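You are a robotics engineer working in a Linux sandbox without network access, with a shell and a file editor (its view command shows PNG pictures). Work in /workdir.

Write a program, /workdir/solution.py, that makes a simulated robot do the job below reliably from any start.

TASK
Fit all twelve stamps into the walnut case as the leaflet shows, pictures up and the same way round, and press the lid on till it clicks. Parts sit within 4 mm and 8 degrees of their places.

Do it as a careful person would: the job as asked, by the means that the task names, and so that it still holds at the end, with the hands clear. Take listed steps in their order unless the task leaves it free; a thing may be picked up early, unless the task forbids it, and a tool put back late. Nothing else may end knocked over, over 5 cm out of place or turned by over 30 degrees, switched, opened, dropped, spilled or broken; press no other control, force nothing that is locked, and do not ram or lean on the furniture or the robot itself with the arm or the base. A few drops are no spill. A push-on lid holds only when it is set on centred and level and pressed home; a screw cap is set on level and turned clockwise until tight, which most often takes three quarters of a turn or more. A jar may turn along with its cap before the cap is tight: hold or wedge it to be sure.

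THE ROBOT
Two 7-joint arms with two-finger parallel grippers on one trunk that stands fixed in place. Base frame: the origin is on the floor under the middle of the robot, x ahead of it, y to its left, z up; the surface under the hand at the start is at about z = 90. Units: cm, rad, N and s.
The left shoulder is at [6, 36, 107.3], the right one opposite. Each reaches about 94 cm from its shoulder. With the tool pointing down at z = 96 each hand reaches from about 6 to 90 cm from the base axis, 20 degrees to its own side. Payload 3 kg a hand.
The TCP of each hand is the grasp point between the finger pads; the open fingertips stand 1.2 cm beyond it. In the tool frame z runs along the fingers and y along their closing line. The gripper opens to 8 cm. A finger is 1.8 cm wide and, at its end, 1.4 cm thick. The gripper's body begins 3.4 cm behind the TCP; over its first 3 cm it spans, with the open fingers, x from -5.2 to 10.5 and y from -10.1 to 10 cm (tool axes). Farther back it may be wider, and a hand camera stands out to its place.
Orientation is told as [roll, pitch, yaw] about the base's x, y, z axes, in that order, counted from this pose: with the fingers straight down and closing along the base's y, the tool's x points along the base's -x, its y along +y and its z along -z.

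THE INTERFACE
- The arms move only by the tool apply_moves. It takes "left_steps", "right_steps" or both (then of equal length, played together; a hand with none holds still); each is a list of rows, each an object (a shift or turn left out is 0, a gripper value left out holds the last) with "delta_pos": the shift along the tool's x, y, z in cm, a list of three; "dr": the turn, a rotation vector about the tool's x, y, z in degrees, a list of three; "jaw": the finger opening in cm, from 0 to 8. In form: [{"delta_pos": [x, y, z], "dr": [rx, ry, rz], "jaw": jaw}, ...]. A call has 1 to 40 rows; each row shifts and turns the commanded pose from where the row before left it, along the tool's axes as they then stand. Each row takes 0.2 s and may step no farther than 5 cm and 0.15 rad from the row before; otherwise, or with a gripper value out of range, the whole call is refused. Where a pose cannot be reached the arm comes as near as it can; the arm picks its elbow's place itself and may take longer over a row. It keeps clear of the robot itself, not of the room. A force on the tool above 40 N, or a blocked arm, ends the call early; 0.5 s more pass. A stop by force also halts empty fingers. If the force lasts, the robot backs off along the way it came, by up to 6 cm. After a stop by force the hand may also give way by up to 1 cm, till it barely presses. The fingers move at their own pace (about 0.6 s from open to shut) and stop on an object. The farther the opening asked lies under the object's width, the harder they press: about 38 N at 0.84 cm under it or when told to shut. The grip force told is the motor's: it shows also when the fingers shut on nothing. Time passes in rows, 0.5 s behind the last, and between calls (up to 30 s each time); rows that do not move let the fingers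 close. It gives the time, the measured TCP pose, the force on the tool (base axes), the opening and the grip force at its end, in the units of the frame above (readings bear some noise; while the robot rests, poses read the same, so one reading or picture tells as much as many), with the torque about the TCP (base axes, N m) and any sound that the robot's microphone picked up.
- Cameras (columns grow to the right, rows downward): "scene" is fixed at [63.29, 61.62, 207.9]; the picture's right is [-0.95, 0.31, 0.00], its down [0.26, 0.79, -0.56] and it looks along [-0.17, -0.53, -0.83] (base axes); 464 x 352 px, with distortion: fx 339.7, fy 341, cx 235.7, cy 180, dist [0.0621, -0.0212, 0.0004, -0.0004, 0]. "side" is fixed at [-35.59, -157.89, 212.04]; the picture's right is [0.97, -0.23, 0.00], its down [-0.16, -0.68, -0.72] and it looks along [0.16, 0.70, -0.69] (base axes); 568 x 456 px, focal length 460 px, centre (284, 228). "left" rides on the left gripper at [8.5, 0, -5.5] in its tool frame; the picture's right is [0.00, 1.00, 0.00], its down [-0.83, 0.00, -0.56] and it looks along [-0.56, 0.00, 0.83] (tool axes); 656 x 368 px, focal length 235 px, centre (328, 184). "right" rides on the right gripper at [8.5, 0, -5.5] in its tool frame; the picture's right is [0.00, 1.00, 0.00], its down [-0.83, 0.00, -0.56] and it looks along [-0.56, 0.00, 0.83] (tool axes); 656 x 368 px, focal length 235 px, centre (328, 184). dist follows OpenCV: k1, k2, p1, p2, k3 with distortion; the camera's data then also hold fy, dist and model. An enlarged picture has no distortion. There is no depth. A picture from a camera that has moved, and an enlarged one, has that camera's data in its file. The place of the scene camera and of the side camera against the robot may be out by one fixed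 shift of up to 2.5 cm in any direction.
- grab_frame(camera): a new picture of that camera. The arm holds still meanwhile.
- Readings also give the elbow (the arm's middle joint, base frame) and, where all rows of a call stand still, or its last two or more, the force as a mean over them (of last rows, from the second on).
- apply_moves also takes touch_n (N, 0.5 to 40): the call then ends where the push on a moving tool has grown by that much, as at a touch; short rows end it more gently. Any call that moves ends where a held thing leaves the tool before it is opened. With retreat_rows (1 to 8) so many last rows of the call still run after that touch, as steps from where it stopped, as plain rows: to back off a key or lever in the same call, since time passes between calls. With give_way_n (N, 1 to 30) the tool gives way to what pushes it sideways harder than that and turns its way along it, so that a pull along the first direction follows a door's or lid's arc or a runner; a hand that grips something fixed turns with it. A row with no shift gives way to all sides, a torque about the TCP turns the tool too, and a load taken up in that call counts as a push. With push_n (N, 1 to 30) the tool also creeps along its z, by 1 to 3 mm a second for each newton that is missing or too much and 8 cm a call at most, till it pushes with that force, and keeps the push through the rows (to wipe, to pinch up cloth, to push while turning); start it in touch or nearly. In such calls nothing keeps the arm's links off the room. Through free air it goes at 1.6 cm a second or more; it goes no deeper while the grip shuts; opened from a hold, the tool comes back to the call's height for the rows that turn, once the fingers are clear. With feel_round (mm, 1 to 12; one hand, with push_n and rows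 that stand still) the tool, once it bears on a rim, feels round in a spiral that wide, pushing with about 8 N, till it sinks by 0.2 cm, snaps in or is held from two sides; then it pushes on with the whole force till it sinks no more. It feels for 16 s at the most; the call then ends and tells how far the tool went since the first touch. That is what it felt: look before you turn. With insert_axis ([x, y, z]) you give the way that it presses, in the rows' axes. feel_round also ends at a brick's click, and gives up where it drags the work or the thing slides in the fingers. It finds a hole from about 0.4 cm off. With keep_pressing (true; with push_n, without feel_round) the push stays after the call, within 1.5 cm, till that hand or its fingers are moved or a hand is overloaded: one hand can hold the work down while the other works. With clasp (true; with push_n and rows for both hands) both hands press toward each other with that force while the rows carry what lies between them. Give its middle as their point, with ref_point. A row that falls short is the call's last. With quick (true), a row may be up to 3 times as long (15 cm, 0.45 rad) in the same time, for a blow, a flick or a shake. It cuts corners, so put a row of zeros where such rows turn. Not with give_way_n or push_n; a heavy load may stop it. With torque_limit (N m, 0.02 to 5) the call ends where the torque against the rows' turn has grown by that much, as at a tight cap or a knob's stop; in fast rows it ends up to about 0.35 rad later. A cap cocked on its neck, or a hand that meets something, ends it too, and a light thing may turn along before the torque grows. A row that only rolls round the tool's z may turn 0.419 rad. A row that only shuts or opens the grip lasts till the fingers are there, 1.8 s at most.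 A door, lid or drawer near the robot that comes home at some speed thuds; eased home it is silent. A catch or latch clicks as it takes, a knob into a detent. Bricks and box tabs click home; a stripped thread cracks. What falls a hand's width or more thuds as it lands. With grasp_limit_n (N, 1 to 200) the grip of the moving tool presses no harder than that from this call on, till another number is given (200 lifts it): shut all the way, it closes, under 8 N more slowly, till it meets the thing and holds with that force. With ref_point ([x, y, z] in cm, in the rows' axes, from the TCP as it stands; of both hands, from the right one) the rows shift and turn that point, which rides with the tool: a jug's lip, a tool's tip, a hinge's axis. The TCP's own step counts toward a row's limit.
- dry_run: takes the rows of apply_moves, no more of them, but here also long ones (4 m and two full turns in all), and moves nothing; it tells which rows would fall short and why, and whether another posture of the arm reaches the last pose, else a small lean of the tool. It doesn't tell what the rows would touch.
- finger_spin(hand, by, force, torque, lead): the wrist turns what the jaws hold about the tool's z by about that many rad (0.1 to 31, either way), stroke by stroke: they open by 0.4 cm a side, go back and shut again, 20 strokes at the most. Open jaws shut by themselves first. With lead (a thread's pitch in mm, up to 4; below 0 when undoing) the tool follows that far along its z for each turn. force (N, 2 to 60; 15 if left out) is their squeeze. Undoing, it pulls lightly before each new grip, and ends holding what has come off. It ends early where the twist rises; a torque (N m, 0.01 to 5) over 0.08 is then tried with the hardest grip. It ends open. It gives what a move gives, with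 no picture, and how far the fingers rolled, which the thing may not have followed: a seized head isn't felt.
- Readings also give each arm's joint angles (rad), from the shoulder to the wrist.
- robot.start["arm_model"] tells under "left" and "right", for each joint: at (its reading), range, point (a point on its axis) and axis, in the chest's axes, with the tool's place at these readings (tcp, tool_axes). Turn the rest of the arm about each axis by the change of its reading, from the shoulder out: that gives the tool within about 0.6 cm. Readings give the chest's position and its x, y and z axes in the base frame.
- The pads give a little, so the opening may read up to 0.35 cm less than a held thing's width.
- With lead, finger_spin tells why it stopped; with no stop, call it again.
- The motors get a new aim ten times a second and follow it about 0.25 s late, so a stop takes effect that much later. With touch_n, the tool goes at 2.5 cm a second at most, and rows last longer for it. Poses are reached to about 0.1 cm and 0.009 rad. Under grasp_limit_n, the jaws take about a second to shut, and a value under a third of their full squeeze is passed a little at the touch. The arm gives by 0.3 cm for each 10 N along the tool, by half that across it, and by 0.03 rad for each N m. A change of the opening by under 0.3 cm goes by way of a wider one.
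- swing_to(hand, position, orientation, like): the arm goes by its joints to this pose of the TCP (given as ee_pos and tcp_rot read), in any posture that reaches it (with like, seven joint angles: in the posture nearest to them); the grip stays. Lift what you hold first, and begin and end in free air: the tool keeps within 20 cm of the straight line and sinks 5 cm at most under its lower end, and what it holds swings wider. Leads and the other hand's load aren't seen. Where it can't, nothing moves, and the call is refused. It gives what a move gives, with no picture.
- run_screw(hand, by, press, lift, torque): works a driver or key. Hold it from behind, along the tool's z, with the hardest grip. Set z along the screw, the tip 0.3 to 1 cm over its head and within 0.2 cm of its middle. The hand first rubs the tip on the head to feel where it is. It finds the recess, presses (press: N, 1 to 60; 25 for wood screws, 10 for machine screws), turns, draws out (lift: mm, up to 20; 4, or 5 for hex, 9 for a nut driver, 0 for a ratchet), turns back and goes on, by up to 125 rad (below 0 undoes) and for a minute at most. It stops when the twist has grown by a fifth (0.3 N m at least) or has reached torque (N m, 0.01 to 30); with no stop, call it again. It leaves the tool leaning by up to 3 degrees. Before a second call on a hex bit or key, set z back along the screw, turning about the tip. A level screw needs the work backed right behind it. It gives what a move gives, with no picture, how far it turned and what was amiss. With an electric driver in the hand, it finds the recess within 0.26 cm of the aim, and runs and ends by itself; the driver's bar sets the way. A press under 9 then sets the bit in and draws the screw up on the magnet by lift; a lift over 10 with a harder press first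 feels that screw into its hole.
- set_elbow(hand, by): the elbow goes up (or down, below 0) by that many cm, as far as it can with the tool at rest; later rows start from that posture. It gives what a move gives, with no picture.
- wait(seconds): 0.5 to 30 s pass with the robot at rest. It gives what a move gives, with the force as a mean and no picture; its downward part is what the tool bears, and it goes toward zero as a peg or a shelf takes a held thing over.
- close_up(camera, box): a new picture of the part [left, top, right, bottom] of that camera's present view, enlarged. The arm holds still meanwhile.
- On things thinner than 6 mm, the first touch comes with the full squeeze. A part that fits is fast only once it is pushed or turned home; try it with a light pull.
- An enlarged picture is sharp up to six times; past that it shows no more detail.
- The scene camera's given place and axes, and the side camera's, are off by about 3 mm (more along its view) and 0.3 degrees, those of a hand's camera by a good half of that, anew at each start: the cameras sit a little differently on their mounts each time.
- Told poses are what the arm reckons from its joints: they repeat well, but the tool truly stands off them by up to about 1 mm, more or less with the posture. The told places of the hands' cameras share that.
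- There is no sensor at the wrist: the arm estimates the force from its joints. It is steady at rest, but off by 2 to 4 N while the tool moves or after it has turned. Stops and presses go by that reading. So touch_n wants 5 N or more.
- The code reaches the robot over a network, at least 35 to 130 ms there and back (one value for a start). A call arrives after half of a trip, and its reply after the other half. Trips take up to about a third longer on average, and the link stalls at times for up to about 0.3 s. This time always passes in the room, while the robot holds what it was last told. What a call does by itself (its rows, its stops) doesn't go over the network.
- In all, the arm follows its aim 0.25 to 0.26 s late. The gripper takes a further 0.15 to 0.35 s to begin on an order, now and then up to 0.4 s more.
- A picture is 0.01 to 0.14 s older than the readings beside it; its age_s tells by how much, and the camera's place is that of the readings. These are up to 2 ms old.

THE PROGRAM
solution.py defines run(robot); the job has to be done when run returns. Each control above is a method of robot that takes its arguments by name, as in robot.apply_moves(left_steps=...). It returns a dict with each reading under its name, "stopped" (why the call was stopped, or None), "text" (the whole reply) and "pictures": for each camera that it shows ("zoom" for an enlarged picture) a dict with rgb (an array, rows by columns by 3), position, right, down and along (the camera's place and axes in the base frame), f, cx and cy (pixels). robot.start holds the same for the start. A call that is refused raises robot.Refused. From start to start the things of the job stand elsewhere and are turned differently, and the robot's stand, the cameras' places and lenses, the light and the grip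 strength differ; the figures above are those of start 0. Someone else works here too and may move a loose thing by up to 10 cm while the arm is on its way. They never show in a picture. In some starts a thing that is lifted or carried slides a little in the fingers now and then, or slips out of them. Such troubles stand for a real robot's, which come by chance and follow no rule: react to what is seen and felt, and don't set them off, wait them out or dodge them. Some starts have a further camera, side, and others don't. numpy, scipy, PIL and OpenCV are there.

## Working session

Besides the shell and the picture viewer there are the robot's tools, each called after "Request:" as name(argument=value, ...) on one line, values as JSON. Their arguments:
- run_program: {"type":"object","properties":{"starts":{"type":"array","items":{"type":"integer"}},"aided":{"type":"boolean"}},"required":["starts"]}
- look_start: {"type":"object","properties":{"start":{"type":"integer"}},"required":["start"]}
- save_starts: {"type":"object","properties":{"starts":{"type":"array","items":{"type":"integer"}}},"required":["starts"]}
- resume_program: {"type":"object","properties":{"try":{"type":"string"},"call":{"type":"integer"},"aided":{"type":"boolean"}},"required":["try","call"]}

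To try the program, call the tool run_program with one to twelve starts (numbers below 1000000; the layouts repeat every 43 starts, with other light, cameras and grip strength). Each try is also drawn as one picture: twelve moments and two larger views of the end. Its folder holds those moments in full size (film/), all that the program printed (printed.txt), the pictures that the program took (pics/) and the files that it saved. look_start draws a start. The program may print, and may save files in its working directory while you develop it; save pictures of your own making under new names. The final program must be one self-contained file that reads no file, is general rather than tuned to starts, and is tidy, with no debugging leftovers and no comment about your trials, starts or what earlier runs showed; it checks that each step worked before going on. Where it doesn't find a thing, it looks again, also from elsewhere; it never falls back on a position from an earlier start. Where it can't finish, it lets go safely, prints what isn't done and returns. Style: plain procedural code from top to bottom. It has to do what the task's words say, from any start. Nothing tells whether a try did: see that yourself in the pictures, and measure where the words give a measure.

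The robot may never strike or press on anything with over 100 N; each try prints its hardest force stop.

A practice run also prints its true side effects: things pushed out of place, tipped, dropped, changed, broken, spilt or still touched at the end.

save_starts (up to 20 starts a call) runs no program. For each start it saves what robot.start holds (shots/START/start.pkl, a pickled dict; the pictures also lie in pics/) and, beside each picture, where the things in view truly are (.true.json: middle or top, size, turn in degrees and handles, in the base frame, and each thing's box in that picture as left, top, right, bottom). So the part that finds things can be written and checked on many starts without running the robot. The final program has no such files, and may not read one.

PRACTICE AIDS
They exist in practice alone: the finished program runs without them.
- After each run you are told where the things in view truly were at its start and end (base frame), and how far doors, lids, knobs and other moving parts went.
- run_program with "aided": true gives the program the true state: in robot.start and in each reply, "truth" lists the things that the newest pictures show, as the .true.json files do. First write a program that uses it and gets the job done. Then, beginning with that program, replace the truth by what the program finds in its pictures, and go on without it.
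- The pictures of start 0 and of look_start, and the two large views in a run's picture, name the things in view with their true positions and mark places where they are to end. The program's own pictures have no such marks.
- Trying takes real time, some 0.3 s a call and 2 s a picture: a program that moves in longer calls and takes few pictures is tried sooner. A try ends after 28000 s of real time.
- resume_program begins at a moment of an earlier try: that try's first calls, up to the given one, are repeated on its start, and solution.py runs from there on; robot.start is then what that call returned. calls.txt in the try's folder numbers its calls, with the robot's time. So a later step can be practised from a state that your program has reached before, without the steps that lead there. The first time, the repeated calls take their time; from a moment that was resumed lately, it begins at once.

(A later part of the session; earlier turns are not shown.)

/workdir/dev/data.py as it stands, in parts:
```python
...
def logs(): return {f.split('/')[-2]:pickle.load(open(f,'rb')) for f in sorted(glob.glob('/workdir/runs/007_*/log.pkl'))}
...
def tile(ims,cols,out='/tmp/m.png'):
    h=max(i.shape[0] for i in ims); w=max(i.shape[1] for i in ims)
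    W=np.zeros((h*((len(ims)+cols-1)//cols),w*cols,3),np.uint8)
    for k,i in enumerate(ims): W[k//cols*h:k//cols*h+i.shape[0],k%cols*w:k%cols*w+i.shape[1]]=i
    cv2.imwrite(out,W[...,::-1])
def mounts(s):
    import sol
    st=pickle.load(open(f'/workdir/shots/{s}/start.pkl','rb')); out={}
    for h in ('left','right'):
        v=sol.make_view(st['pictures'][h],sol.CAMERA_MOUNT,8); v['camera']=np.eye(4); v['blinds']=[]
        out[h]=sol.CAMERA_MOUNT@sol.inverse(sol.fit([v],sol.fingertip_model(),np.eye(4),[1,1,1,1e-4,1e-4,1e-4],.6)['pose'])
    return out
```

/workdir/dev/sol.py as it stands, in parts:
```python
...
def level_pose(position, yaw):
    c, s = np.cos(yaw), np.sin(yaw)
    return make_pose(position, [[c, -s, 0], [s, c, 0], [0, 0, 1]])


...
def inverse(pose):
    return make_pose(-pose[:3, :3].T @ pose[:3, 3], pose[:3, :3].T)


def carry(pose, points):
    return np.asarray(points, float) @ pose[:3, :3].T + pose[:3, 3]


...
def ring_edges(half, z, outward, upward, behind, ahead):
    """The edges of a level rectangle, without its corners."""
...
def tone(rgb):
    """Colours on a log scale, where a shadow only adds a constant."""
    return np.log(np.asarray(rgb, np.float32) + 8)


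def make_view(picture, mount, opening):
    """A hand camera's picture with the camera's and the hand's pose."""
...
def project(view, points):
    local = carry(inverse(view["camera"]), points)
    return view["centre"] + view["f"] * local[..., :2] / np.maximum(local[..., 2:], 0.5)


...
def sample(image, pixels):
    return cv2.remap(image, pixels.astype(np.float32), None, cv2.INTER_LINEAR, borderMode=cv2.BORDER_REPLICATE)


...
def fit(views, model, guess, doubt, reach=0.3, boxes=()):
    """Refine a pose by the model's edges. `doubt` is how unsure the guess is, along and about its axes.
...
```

```bash
cd /workdir; cat dev/src/20_models.py dev/src/30_vision.py dev/data.py dev/base.py; cat solution.py
```

```text
# ---------------------------------------------------------------- models of the things
# A model is a set of colour edges. Each row holds a point, the edge's direction there,
# the direction across it, and the colours behind and ahead of it in that direction.

def polygon(numbers):
    values = np.array(numbers, float) / 100
    if len(values) > 4:
        return values.reshape(-1, 2)
    angles = np.linspace(0, 2 * np.pi, 40, endpoint=False)
    return values[:2] + np.c_[np.cos(angles), np.sin(angles)] * values[2:]


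def walk(corners, spacing):
    """Evenly spaced points along a line of corners, and its direction at each."""
    legs = np.diff(corners, axis=0)
    ends = np.r_[0, np.cumsum(np.linalg.norm(legs, axis=1))]
    marks = np.arange(spacing / 2, ends[-1], spacing)
    leg = np.searchsorted(ends, marks) - 1
    along = unit(legs)[leg]
    return corners[leg] + along * (marks - ends[leg])[:, None], along


def edge_rows(points, along, across, behind, ahead):
    return np.hstack([np.broadcast_to(part, points.shape) for part in (points, along, across, behind, ahead)])


def flat_model(shapes, half, ground, spacing):
    """A printed face at z = 0: its edges, and a blurred grid of its colours for coarse searches."""
    scale = 100
    size = np.round(2 * half * scale).astype(int) + 1
    face = np.full((size[1], size[0], 3), COLOURS[ground], np.uint8)
    for colour, corners in shapes:
        cv2.fillPoly(face, [np.round((corners + half) * scale).astype(np.int32)], COLOURS[colour])
    rows = []
    for _, corners in shapes:
        points, along = walk(np.c_[np.vstack([corners, corners[:1]]), np.zeros(len(corners) + 1)], spacing)
        across = np.cross(along, (0, 0, 1))
        sides = [face[tuple(np.round(((points + d * across)[:, :2] + half) * scale).astype(int).T[::-1])]
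                 for d in (-0.025, 0.025)]
        clear = np.linalg.norm(tone(sides[0]) - tone(sides[1]), axis=1) > 0.45
        rows.append(edge_rows(points, along, across, *sides)[clear])
    pitch = np.sqrt(half.prod()) / 8
    spots = grid(*[np.linspace(0.2 - h, h - 0.2, int(2 * h / pitch)) for h in half], [0])
    blurred = cv2.GaussianBlur(face, (0, 0), 0.09 * scale)
    shades = blurred[tuple(np.round((spots[:, :2] + half) * scale).astype(int).T[::-1])]
    return {"edges": np.vstack(rows), "spots": spots, "shades": tone(shades), "solids": []}


def stamp_half(name):
    return (np.array(LEAFLET[name][1]) - STAMP_PLAY) / 2


def stamp_model(name):
    """A stamp, with the origin in the middle of its top."""
    half = stamp_half(name)
    count = max(LEAFLET[name][1]) // 2 if min(half) < 1 else 1
    stride = 2 * half / count * (half == half.max())
    bar = np.array([[1, 1], [-1, 1], [-1, -1], [1, -1]]) * (0.8 * half[0], 0.09) + (0, 0.2 - half[1])
    shapes = [("dark" if name in ("cat", "cup") else "cream", bar)]
    for k in np.arange(count) - (count - 1) / 2:
        shapes += [(colour, polygon(numbers) + k * stride) for colour, numbers in PRINTS[name]]
    return flat_model(shapes, half, name, 0.09)


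def ring_edges(half, z, outward, upward, behind, ahead):
    """The edges of a level rectangle, without its corners."""
    rows = []
    for out in np.array([[1.0, 0, 0], [0, 1, 0], [-1, 0, 0], [0, -1, 0]]):
        middle, span = out * (*half, 0) + (0, 0, z), np.cross((0, 0, 1), out) * (*(half - 0.5), 0)
        points, along = walk(np.array([middle - span, middle + span]), 0.4)
        rows.append(edge_rows(points, along, out * outward + (0, 0, upward), COLOURS[behind], COLOURS[ahead]))
    return np.vstack(rows)


def finger_boxes(hand_pose, opening, margin=0.0):
    boxes = []
    for side in (-1, 1):
        for x, inner, outer, top, tip in ((0.92, 0.0, 1.45, -0.9, 1.25), (1.1, 0.6, 2.7, -4.6, -0.7)):
            boxes.append(make_box(hand_pose, (-x - margin, side * (opening / 2 + inner - margin), top),
                                  (x + margin, side * (opening / 2 + outer + margin), tip + margin)))
    return boxes


def fingertip_model():
    """Both open fingertips, in the camera's frame."""
    rows = []
    for side in (1, -1):
        outline = polygon(TIP_OUTLINE + TIP_OUTLINE[:2]) * (side, 1)
        points, along = walk(np.c_[outline, np.full(len(outline), TIP_DEPTH)], 0.08)
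        rows.append(edge_rows(points, along, np.cross(along, (0, 0, side)), COLOURS["rubber"], (100, 88, 66)))
    return {"edges": np.vstack(rows), "solids": []}


# ---------------------------------------------------------------- measuring in pictures

def tone(rgb):
    """Colours on a log scale, where a shadow only adds a constant."""
    return np.log(np.asarray(rgb, np.float32) + 8)


def make_view(picture, mount, opening):
    """A hand camera's picture with the camera's and the hand's pose."""
    axes = np.c_[picture["right"], picture["down"], picture["along"]]
    told = make_pose(picture["position"], Rotation.from_matrix(axes).as_matrix())
    hand = told @ inverse(CAMERA_MOUNT)
    return {"rgb": np.asarray(picture["rgb"], np.float32), "camera": hand @ mount, "hand": hand,
            "f": picture["f"], "centre": np.array([picture["cx"], picture["cy"]]) - 0.5,
            "blinds": finger_boxes(hand, opening, 0.12)}


def project(view, points):
    local = carry(inverse(view["camera"]), points)
    return view["centre"] + view["f"] * local[..., :2] / np.maximum(local[..., 2:], 0.5)


def in_frame(view, pixels, border=3):
    return ((pixels > border) & (pixels < np.array(view["rgb"].shape[1::-1]) - 1 - border)).all(-1)


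def in_sight(view, points, boxes=()):
    return in_frame(view, project(view, points)) & ~hidden(view["camera"][:3, 3], points, [*view["blinds"], *boxes])


def sample(image, pixels):
    return cv2.remap(image, pixels.astype(np.float32), None, cv2.INTER_LINEAR, borderMode=cv2.BORDER_REPLICATE)


def match_edges(view, model, pose, reach, boxes):
    """Seek each visible edge of the model up to `reach` to either side of where the pose puts it.

    Gives the number of visible edges and, for those found, rows of the model's point, the
    picture's normal, the found pixel and the pixels to a cm.
    """
    edges = model["edges"]
    points = carry(pose, edges[:, :3])
    solids = [(pose @ middle, half) for middle, half in model["solids"]]
    keep = in_sight(view, points, [*boxes, *solids])
    edges, points = edges[keep], points[keep]
    if len(edges) < 4:
        return 0, np.zeros((0, 8))
    pixels = project(view, points)
    along, across = [project(view, points + 0.05 * edges[:, k:k + 3] @ pose[:3, :3].T) - pixels for k in (3, 6)]
    along = unit(along)
    normal = along[:, ::-1] * (1, -1)
    normal *= np.sign((normal * across).sum(1, keepdims=True))
    zoom = view["f"] / carry(inverse(view["camera"]), points)[:, 2]
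    span = np.maximum(reach * zoom, 1.6)
    steps = np.arange(-np.ceil(span.max()) - 5, np.ceil(span.max()) + 5.1, 0.5)
    line = pixels[:, None] + steps[:, None] * normal[:, None]
    profile = sum(sample(view["rgb"], line + k * along[:, None]) for k in (-0.8, 0, 0.8)) / 3

    # The likeliest place is where the colour changes in the way that the model says.
    expected = tone(edges[:, 12:15]) - tone(edges[:, 9:12])
    shades = tone(profile)
    change = np.roll(shades, -3, 1) - np.roll(shades, 3, 1)
    agreement = (change * unit(expected)[:, None]).sum(2)
    stray = np.linalg.norm(change - agreement[..., None] * unit(expected)[:, None], axis=2)
    score = (agreement - 0.7 * stray) / np.linalg.norm(expected, axis=1, keepdims=True)
    score *= np.where(abs(steps) <= span[:, None], 1 - 0.3 * (steps / span[:, None]) ** 2, 0)
    best = steps[score.argmax(1)]

    # The exact place is the middle of the slope there.
    contrast = (profile * unit(edges[:, 12:15] - edges[:, 9:12])[:, None]).sum(2)
    slope = np.maximum(np.gradient(contrast, axis=1), 0) ** 2 + 1e-9
    for _ in range(4):
        weight = slope * np.exp(-0.5 * ((steps - best[:, None]) / 1.1) ** 2)
        best = (weight * steps).sum(1) / weight.sum(1)
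    found = score.max(1) > 0.16
    return len(edges), np.c_[edges[:, :3], normal, pixels + best[:, None] * normal, zoom][found]


def edge_misfits(view, matches, pose):
    """How far found edges lie from the model's (cm), and how a nudge of the pose changes that."""
    to_camera = inverse(view["camera"]) @ pose
    local = carry(to_camera, matches[:, :3])
    normal, ray = matches[:, 3:5], local[:, :2] / local[:, 2:]
    misfit = ((matches[:, 5:7] - view["centre"] - view["f"] * ray) * normal).sum(1) / matches[:, 7]
    pull = np.c_[normal, -(normal * ray).sum(1)] @ to_camera[:3, :3]
    return misfit, np.c_[pull, np.cross(matches[:, :3], pull)]


def fit(views, model, guess, doubt, reach=0.3, boxes=()):
    """Refine a pose by the model's edges. `doubt` is how unsure the guess is, along and about its axes.

    Gives the pose, the share of visible edges that agree, the share that is visible, and how
    unsure the pose still is.
    """
    pose, prior = guess, np.diag(1 / np.square(doubt))
    reaches = [r for r in (1.0, 0.6, 0.4, 0.25, 0.15) if r < reach]
    for reach in [reach, *reaches, 0.09, 0.06]:
        counts, matches = zip(*[match_edges(view, model, pose, reach, boxes) for view in views])
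        noise = 0.012 + 0.3 / np.vstack(matches)[:, 7]
        if len(noise) < 12:
            return {"pose": guess, "match": 0.0, "seen": max(counts) / len(model["edges"]), "doubt": doubt}
        for slack in reach * np.array([0.6, 0.4, 0.25, 0.15]):
            misfit, pull = map(np.concatenate, zip(*[edge_misfits(v, m, pose) for v, m in zip(views, matches)]))
            weight = 1 / (1 + (misfit / np.maximum(slack, 2 * noise)) ** 2) ** 2 / (1.5 * noise) ** 2
            back = inverse(pose) @ guess
            back = np.r_[back[:3, 3], Rotation.from_matrix(back[:3, :3]).as_rotvec()]
            spread = np.linalg.inv(pull.T @ (pull * weight[:, None]) + prior)
            pose = pose @ nudge(spread @ (pull.T @ (weight * misfit) + prior @ back))
    return {"pose": pose, "match": (abs(misfit) < 2.2 * noise).sum() / sum(counts),
            "seen": max(counts) / len(model["edges"]), "doubt": np.sqrt(np.diag(spread))}

import pickle,glob,numpy as np,cv2
from scipy.spatial.transform import Rotation as Rot
np.set_printoptions(precision=3,suppress=True,linewidth=200)
def logs(): return {f.split('/')[-2]:pickle.load(open(f,'rb')) for f in sorted(glob.glob('/workdir/runs/007_*/log.pkl'))}
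def proj(pic,P):
    d=np.asarray(P,float)-pic['position']; z=d@pic['along']
    return np.stack([pic['cx']+pic['f']*(d@pic['right'])/z,pic['cy']+pic['f']*(d@pic['down'])/z],-1)-0.5
def rect(pic,c,yaw,hw,hh,s):
    X,Y=np.meshgrid(np.arange(-round(hw*s),round(hw*s)+1)/s,-np.arange(-round(hh*s),round(hh*s)+1)/s)
    P=np.stack([X,Y,0*X],-1)@Rot.from_euler('z',yaw).as_matrix().T+c
    u=proj(pic,P).astype('f')
    return cv2.remap(pic['rgb'],u[...,0],u[...,1],cv2.INTER_CUBIC)
def tile(ims,cols,out='/tmp/m.png'):
    h=max(i.shape[0] for i in ims); w=max(i.shape[1] for i in ims)
    W=np.zeros((h*((len(ims)+cols-1)//cols),w*cols,3),np.uint8)
    for k,i in enumerate(ims): W[k//cols*h:k//cols*h+i.shape[0],k%cols*w:k%cols*w+i.shape[1]]=i
    cv2.imwrite(out,W[...,::-1])
def mounts(s):
    import sol
    st=pickle.load(open(f'/workdir/shots/{s}/start.pkl','rb')); out={}
    for h in ('left','right'):
        v=sol.make_view(st['pictures'][h],sol.CAMERA_MOUNT,8); v['camera']=np.eye(4); v['blinds']=[]
        out[h]=sol.CAMERA_MOUNT@sol.inverse(sol.fit([v],sol.fingertip_model(),np.eye(4),[1,1,1,1e-4,1e-4,1e-4],.6)['pose'])
    return out
import numpy as np, cv2, pickle
from scipy.spatial.transform import Rotation as Rot
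DOWN=np.diag([-1.,1.,-1.])
S={}
def rot(roll=0,pitch=0,yaw=0): return Rot.from_euler('xyz',[roll,pitch,yaw]).as_matrix()@DOWN
def pose(h):
    r=S['last']; return np.array(r[h+'_ee_pos'],float), rot(*r[h+'_tcp_rot'])
def rows(p0,R0,p1,R1,step=4.,turn=.14,jaw=None):
    rv=Rot.from_matrix(R0.T@R1).as_rotvec()
    n=max(1,int(np.ceil(max(np.linalg.norm(p1-p0)/step,np.linalg.norm(rv)/turn))))
    out=[]
    for i in range(n):
        R=R0@Rot.from_rotvec(rv*i/n).as_matrix()
        d={'delta_pos':(R.T@(p1-p0)/n).tolist(),'dr':np.degrees(rv/n).tolist()}
        if jaw is not None: d['jaw']=jaw
        out.append(d)
    return out
def go(robot,h,p,R=None,step=4.,jaw=None,**k):
    p0,R0=pose(h)
    if R is None: R=R0
    rs=rows(p0,R0,np.array(p,float),R,step=step,jaw=jaw)
    for i in range(0,len(rs),40):
        S['last']=r=robot.apply_moves(**{h+'_steps':rs[i:i+40]},**k)
    print('go',h,np.round(p,2),'->',r[h+'_ee_pos'],r[h+'_tcp_rot'],r['stopped'],'F',r[h+'_contact_force'],'w',r[h+'_grip_width'],r[h+'_grip_force'],'t',r['t'],list(r['pictures']))
    return r
def proj(pic,P):
    d=np.asarray(P,float)-pic['position']; z=d@pic['along']
    return np.stack([pic['cx']+pic['f']*(d@pic['right'])/z,pic['cy']+pic['f']*(d@pic['down'])/z],-1)
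def zoom(robot,h,pic,P,r):
    u=proj(pic,P); s=r*pic['f']/((np.asarray(P)-pic['position'])@pic['along'])
    b=[max(0,u[0]-s),max(0,u[1]-s),min(656,u[0]+s),min(368,u[1]+s)]
    try:
        r=robot.close_up(camera=h,box=[int(x) for x in b])
        return r
    except robot.Refused as e: print('refused',e)
def hrot(yaw,lean): return rot(0,np.radians(lean),np.radians(yaw))
def yl(h):
    p,R=pose(h); y=R[:,1]; yaw=np.degrees(np.arctan2(-y[0],y[1])); lean=np.degrees(np.arctan2(R[2,0],-R[2,2]))
    q=S['last'][h+'_joint angles']; sg=1 if h=='left' else -1
    est=np.degrees(np.arctan2(p[1]-36*sg,p[0]-6)+sg*q[6])
    return yaw+360*round((est-yaw)/360),lean
def mv(robot,h,p,yaw=None,lean=None,step=4.,jaw=None,quiet=False,**k):
    p0,R0=pose(h); y0,l0=yl(h); p=np.array(p,float)
    yaw=y0 if yaw is None else yaw; lean=l0 if lean is None else lean
    n=max(1,int(np.ceil(max(np.linalg.norm(p-p0)/step,np.hypot(yaw-y0,lean-l0)/7.5))))
    rs=[];pp,RR=p0,R0
    for i in range(1,n+1):
        q=p0+(p-p0)*i/n;R=hrot(y0+(yaw-y0)*i/n,l0+(lean-l0)*i/n)
        d={'delta_pos':(RR.T@(q-pp)).tolist(),'dr':Rot.from_matrix(RR.T@R).as_rotvec(degrees=True).tolist()}
        if jaw is not None: d['jaw']=jaw
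        rs.append(d);pp,RR=q,R
    for i in range(0,n,40): S['last']=r=robot.apply_moves(**{h+'_steps':rs[i:i+40]},**k)
    q,R=pose(h)
    if not quiet: print('mv',h,np.round(p,2),round(yaw,1),round(lean,1),'err',np.round(q-p,2),np.round(Rot.from_matrix(R@RR.T).as_rotvec(degrees=True),2),r['stopped'],'F',r[h+'_contact_force'],'w',r[h+'_grip_width'],r[h+'_grip_force'],'t',r['t'],r[h+'_joint angles'])
    return r
def jaw(robot,h,w,**k):
    S['last']=r=robot.apply_moves(**{h+'_steps':[{'jaw':w}]},**k)
    print('jaw',w,r[h+'_ee_pos'],r[h+'_tcp_rot'],r['stopped'],'F',r[h+'_contact_force'],'w',r[h+'_grip_width'],r[h+'_grip_force'],'t',r['t'])
def grab(robot,h): return robot.grab_frame(camera=h)['pictures'][h]
CAM=np.array([8.5,0,-5.5])
def camto(robot,h,c,yaw,lean,**k):
    return mv(robot,h,np.array(c)-hrot(yaw,lean)@CAM,yaw,lean,**k)
def nowcam(h):
    p,R=pose(h)
    return dict(position=p+R@CAM,right=R@[0,1,0],down=R@[-.8277,0,-.5611],along=R@[-.5611,0,.8277],f=234.8,cx=328,cy=184)
import numpy as np, cv2, pickle
from scipy.spatial.transform import Rotation as Rot
DOWN=np.diag([-1.,1.,-1.])
S={}
def rot(roll=0,pitch=0,yaw=0): return Rot.from_euler('xyz',[roll,pitch,yaw]).as_matrix()@DOWN
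def pose(h):
    r=S['last']; return np.array(r[h+'_ee_pos'],float), rot(*r[h+'_tcp_rot'])
def rows(p0,R0,p1,R1,step=4.,turn=.14,jaw=None):
    rv=Rot.from_matrix(R0.T@R1).as_rotvec()
    n=max(1,int(np.ceil(max(np.linalg.norm(p1-p0)/step,np.linalg.norm(rv)/turn))))
    out=[]
    for i in range(n):
        R=R0@Rot.from_rotvec(rv*i/n).as_matrix()
        d={'delta_pos':(R.T@(p1-p0)/n).tolist(),'dr':np.degrees(rv/n).tolist()}
        if jaw is not None: d['jaw']=jaw
        out.append(d)
    return out
def go(robot,h,p,R=None,step=4.,jaw=None,**k):
    p0,R0=pose(h)
    if R is None: R=R0
    rs=rows(p0,R0,np.array(p,float),R,step=step,jaw=jaw)
    for i in range(0,len(rs),40):
        S['last']=r=robot.apply_moves(**{h+'_steps':rs[i:i+40]},**k)
    print('go',h,np.round(p,2),'->',r[h+'_ee_pos'],r[h+'_tcp_rot'],r['stopped'],'F',r[h+'_contact_force'],'w',r[h+'_grip_width'],r[h+'_grip_force'],'t',r['t'],list(r['pictures']))
    return r
def proj(pic,P):
    d=np.asarray(P,float)-pic['position']; z=d@pic['along']
    return np.stack([pic['cx']+pic['f']*(d@pic['right'])/z,pic['cy']+pic['f']*(d@pic['down'])/z],-1)
def zoom(robot,h,pic,P,r):
    u=proj(pic,P); s=r*pic['f']/((np.asarray(P)-pic['position'])@pic['along'])
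    b=[max(0,u[0]-s),max(0,u[1]-s),min(656,u[0]+s),min(368,u[1]+s)]
    try:
        r=robot.close_up(camera=h,box=[int(x) for x in b])
        return r
    except robot.Refused as e: print('refused',e)
def hrot(yaw,lean): return rot(0,np.radians(lean),np.radians(yaw))
def yl(h):
    p,R=pose(h); y=R[:,1]; yaw=np.degrees(np.arctan2(-y[0],y[1])); lean=np.degrees(np.arctan2(R[2,0],-R[2,2]))
    q=S['last'][h+'_joint angles']; sg=1 if h=='left' else -1
    est=np.degrees(np.arctan2(p[1]-36*sg,p[0]-6)+sg*q[6])
    return yaw+360*round((est-yaw)/360),lean
def mv(robot,h,p,yaw=None,lean=None,step=4.,jaw=None,quiet=False,**k):
    p0,R0=pose(h); y0,l0=yl(h); p=np.array(p,float)
    yaw=y0 if yaw is None else yaw; lean=l0 if lean is None else lean
    n=max(1,int(np.ceil(max(np.linalg.norm(p-p0)/step,np.hypot(yaw-y0,lean-l0)/7.5))))
    rs=[];pp,RR=p0,R0
    for i in range(1,n+1):
        q=p0+(p-p0)*i/n;R=hrot(y0+(yaw-y0)*i/n,l0+(lean-l0)*i/n)
        d={'delta_pos':(RR.T@(q-pp)).tolist(),'dr':Rot.from_matrix(RR.T@R).as_rotvec(degrees=True).tolist()}
        if jaw is not None: d['jaw']=jaw
        rs.append(d);pp,RR=q,R
    for i in range(0,n,40): S['last']=r=robot.apply_moves(**{h+'_steps':rs[i:i+40]},**k)
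    q,R=pose(h)
    if not quiet: print('mv',h,np.round(p,2),round(yaw,1),round(lean,1),'err',np.round(q-p,2),np.round(Rot.from_matrix(R@RR.T).as_rotvec(degrees=True),2),r['stopped'],'F',r[h+'_contact_force'],'w',r[h+'_grip_width'],r[h+'_grip_force'],'t',r['t'],r[h+'_joint angles'])
    return r
def jaw(robot,h,w,**k):
    S['last']=r=robot.apply_moves(**{h+'_steps':[{'jaw':w}]},**k)
    print('jaw',w,r[h+'_ee_pos'],r[h+'_tcp_rot'],r['stopped'],'F',r[h+'_contact_force'],'w',r[h+'_grip_width'],r[h+'_grip_force'],'t',r['t'])
def grab(robot,h): return robot.grab_frame(camera=h)['pictures'][h]
CAM=np.array([8.5,0,-5.5])
def camto(robot,h,c,yaw,lean,**k):
    return mv(robot,h,np.array(c)-hrot(yaw,lean)@CAM,yaw,lean,**k)
def nowcam(h):
    p,R=pose(h)
    return dict(position=p+R@CAM,right=R@[0,1,0],down=R@[-.8277,0,-.5611],along=R@[-.5611,0,.8277],f=234.8,cx=328,cy=184)
def run(robot):
    S['last']=robot.start
    T={t['name']:t for t in robot.start['truth']}
    log=[]
    def keep(n,h,r):
        for t in r['truth']: T[t['name']]=t
        log.append((n,h,dict(T),list(r['pictures'].values())[0],pose(h)))
    cy=T['walnut stamp case']['centre'][1]
    for h,sg in (('left',1),('right',-1)):
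        mv(robot,h,[52,sg*45,118],-sg*150,20,quiet=True)
    for h,sg in (('left',1),('right',-1)):
        for n in sorted([n for n in T if 'stamp' in n and T[n]['centre'][1]*sg>0],key=lambda n:-sg*T[n]['centre'][1]):
            c=T[n]['centre']
            camto(robot,h,[min(c[0],88),c[1],115],-sg*180,34,quiet=True)
            big='case' in n
            keep(n,h,zoom(robot,h,nowcam(h),[c[0],c[1],92.6],10 if big else 3.9))
            if big:
                keep('wide',h,robot.grab_frame(camera=h))
                a=np.radians(T[n]['yaw']);R=Rot.from_euler('z',a).as_matrix()
                for k in range(2):
                    for q in ([8.3,5.3,.5],[-8.3,5.3,.5],[-8.3,-5.3,.5],[8.3,-5.3,.5])+(([0,0,1.3],) if 'lid' in n else ()):
                        r=zoom(robot,h,nowcam(h),c+R@q,2.8)
                        if r: keep(n+' corner',h,r)
                    if k==0:
                        camto(robot,h,[min(c[0],82)-14,c[1]+sg*12,109],-sg*35,-5,quiet=True)
                        keep(n+' oblique',h,zoom(robot,h,nowcam(h),c,9))
        mv(robot,h,[52,sg*45,118],-sg*150,20,quiet=True)
    pickle.dump(log,open('log.pkl','wb'))
```

View /workdir/start0/pics/000_scene.png

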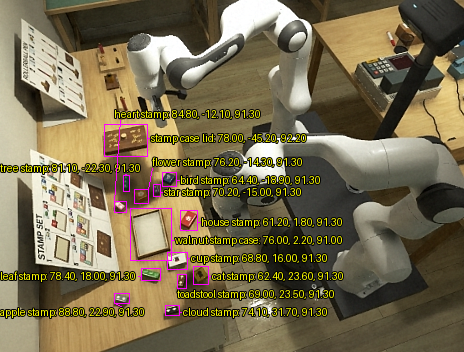

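```bash
cd /workdir; python3 -c "
import json
t=json.load(open('shots/0/pics/000_scene.true.json'))
print(json.dumps(t)[:2500])
import pickle
s=pickle.load(open('shots/0/start.pkl','rb'))
print(s.keys()); print({k:{a:(b if a!='rgb' else b.shape) for a,b in v.items()} for k,v in s['pictures'].items()}['scene'])
print(s['arm_model'])
"; cat dev/top.py dev/t5.py; cd dev; python3 top.py 0 2 8 10 11 24
```

```text
{"time_s": 0.0, "things": [{"name": "walnut stamp case", "centre": [76.0, 2.2, 91.0], "size": [17.6, 11.6, 2.0], "yaw": -91.0, "tilt": 0, "foot_top_z": [90.0, 92.0], "box": [130, 208, 171, 260]}, {"name": "house stamp", "centre": [61.2, 1.8, 91.3], "size": [5.9, 3.9, 2.6], "yaw": -136.0, "tilt": 0, "foot_top_z": [90.0, 92.6], "box": [180, 210, 197, 230]}, {"name": "bird stamp", "centre": [64.4, -18.9, 91.3], "size": [3.9, 3.9, 2.6], "yaw": -135.0, "tilt": 0, "foot_top_z": [90.0, 92.6], "box": [162, 172, 176, 186]}, {"name": "leaf stamp", "centre": [78.4, 18.0, 91.3], "size": [5.9, 1.9, 2.6], "yaw": 146.0, "tilt": 0, "foot_top_z": [90.0, 92.6], "box": [141, 268, 160, 280]}, {"name": "toadstool stamp", "centre": [69.0, 23.5, 91.3], "size": [1.9, 3.9, 2.6], "yaw": 155.0, "tilt": 0, "foot_top_z": [90.0, 92.6], "box": [177, 274, 186, 288]}, {"name": "cat stamp", "centre": [62.4, 23.6, 91.3], "size": [3.9, 3.9, 2.6], "yaw": 15.0, "tilt": 0, "foot_top_z": [90.0, 92.6], "box": [193, 266, 208, 284]}, {"name": "tree stamp", "centre": [81.1, -22.3, 91.3], "size": [1.9, 5.9, 2.6], "yaw": 168.0, "tilt": 0, "foot_top_z": [90.0, 92.6], "box": [123, 175, 129, 191]}, {"name": "heart stamp", "centre": [84.8, -12.1, 91.3], "size": [3.9, 1.9, 2.6], "yaw": -55.0, "tilt": 0, "foot_top_z": [90.0, 92.6], "box": [114, 201, 126, 212]}, {"name": "star stamp", "centre": [70.2, -15.0, 91.3], "size":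 [3.9, 1.9, 2.6], "yaw": -91.0, "tilt": 0, "foot_top_z": [90.0, 92.6], "box": [153, 184, 160, 196]}, {"name": "flower stamp", "centre": [76.2, -14.3, 91.3], "size": [3.9, 3.9, 2.6], "yaw": -170.0, "tilt": 0, "foot_top_z": [90.0, 92.6], "box": [134, 189, 148, 203]}, {"name": "cup stamp", "centre": [68.8, 16.0, 91.3], "size": [5.9, 3.9, 2.6], "yaw": -1.0, "tilt": 0, "foot_top_z": [90.0, 92.6], "box": [167, 252, 187, 269]}, {"name": "apple stamp", "centre": [88.8, 22.9, 91.3], "size": [3.9, 1.9, 2.6], "yaw": 148.0, "tilt": 0, "foot_top_z": [90.0, 92.6], "box": [114, 293, 129, 303]}, {"name": "cloud stamp", "centre": [74.1, 31.7, 91.3], "size": [3.9, 1.9, 2.6], "yaw": -5.0, "tilt": 0, "foot_top_z": [90.0, 92.6], "box": [165, 305, 179, 315]}, {"name": "stamp case lid", "centre": [78.0, -45.2, 92.2], "size": [17.6, 11.6, 4.4], "yaw": 176.0, "tilt": 0, "foot_top_z": [90.0, 94.3], "box": [104, 124, 147, 156]}]}
dict_keys(['stopped', 'text', 't', 'left_ee_pos', 'left_tcp_rot', 'left_contact_force', 'left_moment', 'left_grip_width', 'left_grip_force', 'left_joint angles', 'left_elbow', 'right_ee_pos', 'right_tcp_rot', 'right_contact_force', 'right_moment', 'right_grip_width', 'right_grip_force', 'right_joint angles', 'right_elbow', 'chest position', 'chest axes', 'pictures', 'arm_model'])
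{'position': array([ 63.29,  61.62, 207.9 ]), 'right': array([-0.9495,  0.3137,  0.    ]), 'down': array([ 0.2608,  0.7894, -0.5558]), 'along': array([-0.1743, -0.5277, -0.8313]), 'f': 339.7, 'cx': 235.7, 'cy': 180.0, 'fy': 341.0, 'dist': array([ 0.0621, -0.0212,  0.0004, -0.0004,  0.    ]), 'model': 'radial', 'age_s': 0.107, 'rgb': (352, 464, 3)}
{'left': {'at': [0.14853, -0.2974, 0.1604, 2.07363, 0.0473, 1.3624, 0.29182], 'range': [[-2.86234, 2.86234], [-1.72788, 1.72788], [-2.86234, 2.86234], [0.10472, 3.03687], [-2.86234, 2.86234], [-0.57596, 3.12414], [-3.64774, 2.07694]], 'point': [[6.0, 36.0, 0.0], [6.0, 36.0, 0.0], [-3.16, 37.37, 30.21], [4.35, 34.91, 32.6], [41.84, 23.22, 32.7], [41.84, 23.22, 32.7], [50.27, 20.7, 21.99]], 'axis': [[0.0, 0.0, -1.0], [0.1481, 0.989, 0.0], [0.2898, -0.0434, -0.9561], [0.2972, 0.9537, 0.0468], [-0.9368, 0.2818, 0.2074], [0.2881, 0.9576, 0.0005], [0.0003, -0.0006, 1.0]], 'slides': [False, False, False, False, False, False, False], 'tcp': [50.26, 20.7, 11.99], 'tool_axes': [[-1.0, 0.0005, 0.0003], [0.0005, 1.0, 0.0006], [-0.0003, 0.0006, -1.0]]}, 'right': {'at': [0.09721, 0.00524, 0.08308, 1.7174, 0.00052, 1.41913, 0.18064], 'range': [[-2.86234, 2.86234], [-1.72788, 1.72788], [-2.86234, 2.86234], [0.10472, 3.03687], [-2.86234, 2.86234], [-0.57596, 3.12414], [-3.64774, 2.07694]], 'point': [[6.0, -36.0, 0.0], [6.0, -36.0, 0.0], [6.17, -35.98, 31.6], [14.28, -34.51, 31.56], [52.85, -27.48, 33.9], [52.85, -27.48, 33.9], [61.51, -25.89, 23.2]], 'axis': [[0.0, 0.0, 1.0], [-0.0971, 0.9953, 0.0], [0.0052, 0.0005, 1.0], [-0.1792, 0.9838, 0.0004], [0.9725, 0.1772, -0.1513], [-0.1792, 0.9838, 0.0009], [-0.0004, 0.0009, -1.0]], 'slides': [False, False, False, False, False, False, False], 'tcp': [61.5, -25.88, 13.2], 'tool_axes': [[-1.0, 0.0006,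 0.0004], [0.0006, 1.0, 0.0009], [-0.0004, 0.0009, -1.0]]}}
import pickle,numpy as np,cv2,sys,json,glob
def rect(pic,z=90,s=4):
    X,Y=np.meshgrid(np.arange(112,48,-1/s),np.arange(55,-95,-1/s),indexing='ij')
    d=np.stack([X,Y,0*X+z],-1)-pic['position']; w=d@pic['along']
    u=pic['cx']+pic['f']*(d@pic['right'])/w; v=pic['cy']+pic['f']*(d@pic['down'])/w
    return cv2.remap(pic['rgb'][...,::-1].copy(),u.astype('f'),v.astype('f'),1),Y
ims=[]
for s in map(int,sys.argv[1:]):
    st=pickle.load(open(f'shots/{s}/start.pkl','rb'))
    a,Y=rect(st['pictures']['left']); b,_=rect(st['pictures']['right'])
    m=(st['left_ee_pos'][1]+st['right_ee_pos'][1])/2
    im=np.where((Y>m)[...,None],a,b).copy(); cv2.putText(im,str(s),(5,20),0,.7,(0,0,255),2); ims.append(im)
cv2.imwrite('/tmp/m.png',np.vstack([np.hstack(ims[i:i+3]) for i in range(0,len(ims),3)]))
from data import *
from sol import *
L=logs(); ims=[]
for k,l in L.items():
    mt=mounts(int(k[9:])); R=[];E=[]
    for e in l:
        if e[0] in('stamp case lid','stamp case lid oblique'):
            t=e[2]['stamp case lid']; p=level_pose([*t['centre'][:2],92.3],np.radians(t['yaw'])); v=make_view(e[3],mt[e[1]],8)
            P=np.stack([*np.meshgrid(np.arange(-475,476)/50,-np.arange(-325,326)/50),np.zeros((651,951))],-1)
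            R.append(sample(v['rgb'],project(v,carry(p,P)))); E.append(carry(inverse(p),v['camera'][:3,3]))
    f=[(tone(r)[...,1]-tone(r)[...,2])[60:-60,60:-60].copy() for r in R]
    for a in f: a[:,330:500]=np.median(a)
    s=np.array(cv2.phaseCorrelate(f[0],f[1])[0])/50*[1,-1]; b=E[0][:2]/E[0][2]-E[1][:2]/E[1][2]
    print(k,s,b,'dz',s@b/(b@b)); ims.append(R[0])
pickle.dump(ims,open('/tmp/lid.pkl','wb'))
tile([(ims[3]*1.2).clip(0,255).astype('u1')],1)Traceback (most recent call last):
  File "/workdir/dev/top.py", line 9, in <module>
    st=pickle.load(open(f'shots/{s}/start.pkl','rb'))
                   ~~~~^^^^^^^^^^^^^^^^^^^^^^^^^^^^^
FileNotFoundError: [Errno 2] No such file or directory: 'shots/0/start.pkl'
```

```bash
cd /workdir; python3 dev/top.py 0 2 8 10 11 24 1 3 4; cp /tmp/m.png /tmp/top.png; cd dev; python3 t5.py
```

```text
007_start0 [-0.014  0.008] [-0.8   -0.793] dz 0.004336253766985293
007_start10 [ 0.056 -0.035] [-0.84   0.784] dz -0.056384037341930884
007_start11 [-0.388  0.187] [ 0.793 -0.78 ] dz -0.3666196128077795
007_start2 [-0.033  0.012] [-0.185  1.102] dz 0.015005918671833584
007_start24 [0.017 0.04 ] [-0.086 -1.34 ] dz -0.030219083849864242
007_start8 [-0.051 -0.078] [ 1.087 -0.164] dz -0.03497736169503772
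```

View /tmp/top.png

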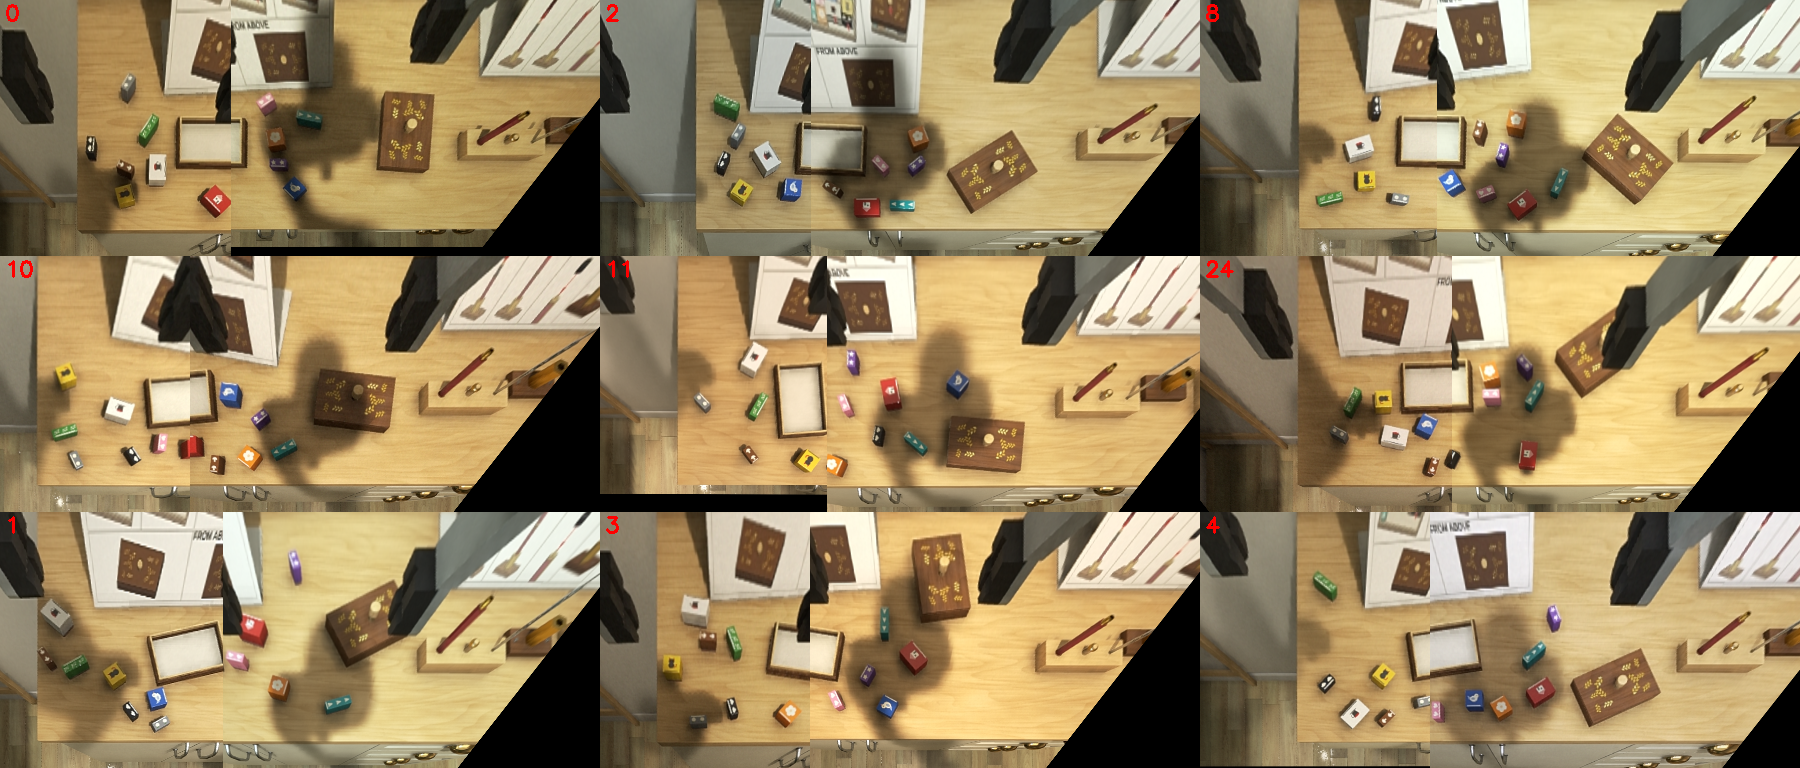

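View /tmp/m.png

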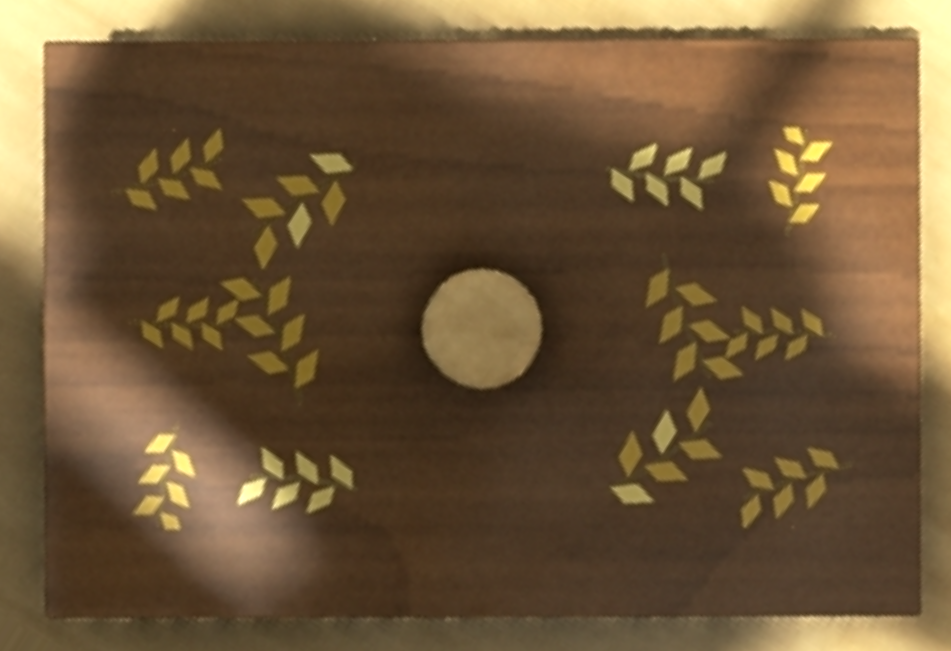

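```bash
cd /workdir/dev; cat > t6.py <<'E'
from data import *
from sol import *
from scipy.optimize import minimize
L=logs(); ims=[]
ring={'edges':ring_edges(np.array([8.8,5.8]),0,1,0,'walnut','counter'),'solids':[]}
P=np.stack([*np.meshgrid(np.arange(-475,476)/50,-np.arange(-325,326)/50),np.zeros((651,951))],-1)
for k,l in L.items():
    mt=mounts(int(k[9:]))
    for e in l:
        if e[0]=='stamp case lid':
            t=e[2]['stamp case lid']; p=level_pose([*t['centre'][:2],92.28],np.radians(t['yaw'])); v=make_view(e[3],mt[e[1]],8)
            r=fit([v],ring,p,[.5,.5,.001,.001,.001,.1],.4)
            print(k,r['match'],r['pose'][:3,3]-p[:3,3],carry(inverse(p),v['camera'][:3,3]))
            ims.append(sample(v['rgb'],project(v,carry(r['pose'],P))))
G=[]
for im in ims:
    g=tone(im)[...,1]; g=g-cv2.morphologyEx(g,cv2.MORPH_OPEN,np.ones((31,31))); G.append(g/np.maximum(cv2.dilate(g,np.ones((13,13))),.3))
tile([np.dstack([g*255]*3).clip(0,255).astype('u1')[::2,::2] for g in G],3)
pickle.dump(G,open('/tmp/G.pkl','wb'))
E
python3 t6.py
```

```text
007_start0 0.47761194029850745 [-0.038  0.052 -0.   ] [ 0.024 -0.053 22.542]
007_start10 0.5970149253731343 [ 0.043 -0.188 -0.   ] [ 0.204  0.362 22.442]
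007_start11 0.5074626865671642 [-0.16   0.132 -0.   ] [ 0.129  0.174 22.868]
007_start2 0.6343283582089553 [ 0.022 -0.126 -0.   ] [ 0.087  0.047 22.603]
007_start24 0.6791044776119403 [-0.117  0.082 -0.   ] [-0.086  0.073 23.094]
007_start8 0.7761194029850746 [-0.081 -0.252 -0.   ] [-0.245 -0.004 22.284]
```

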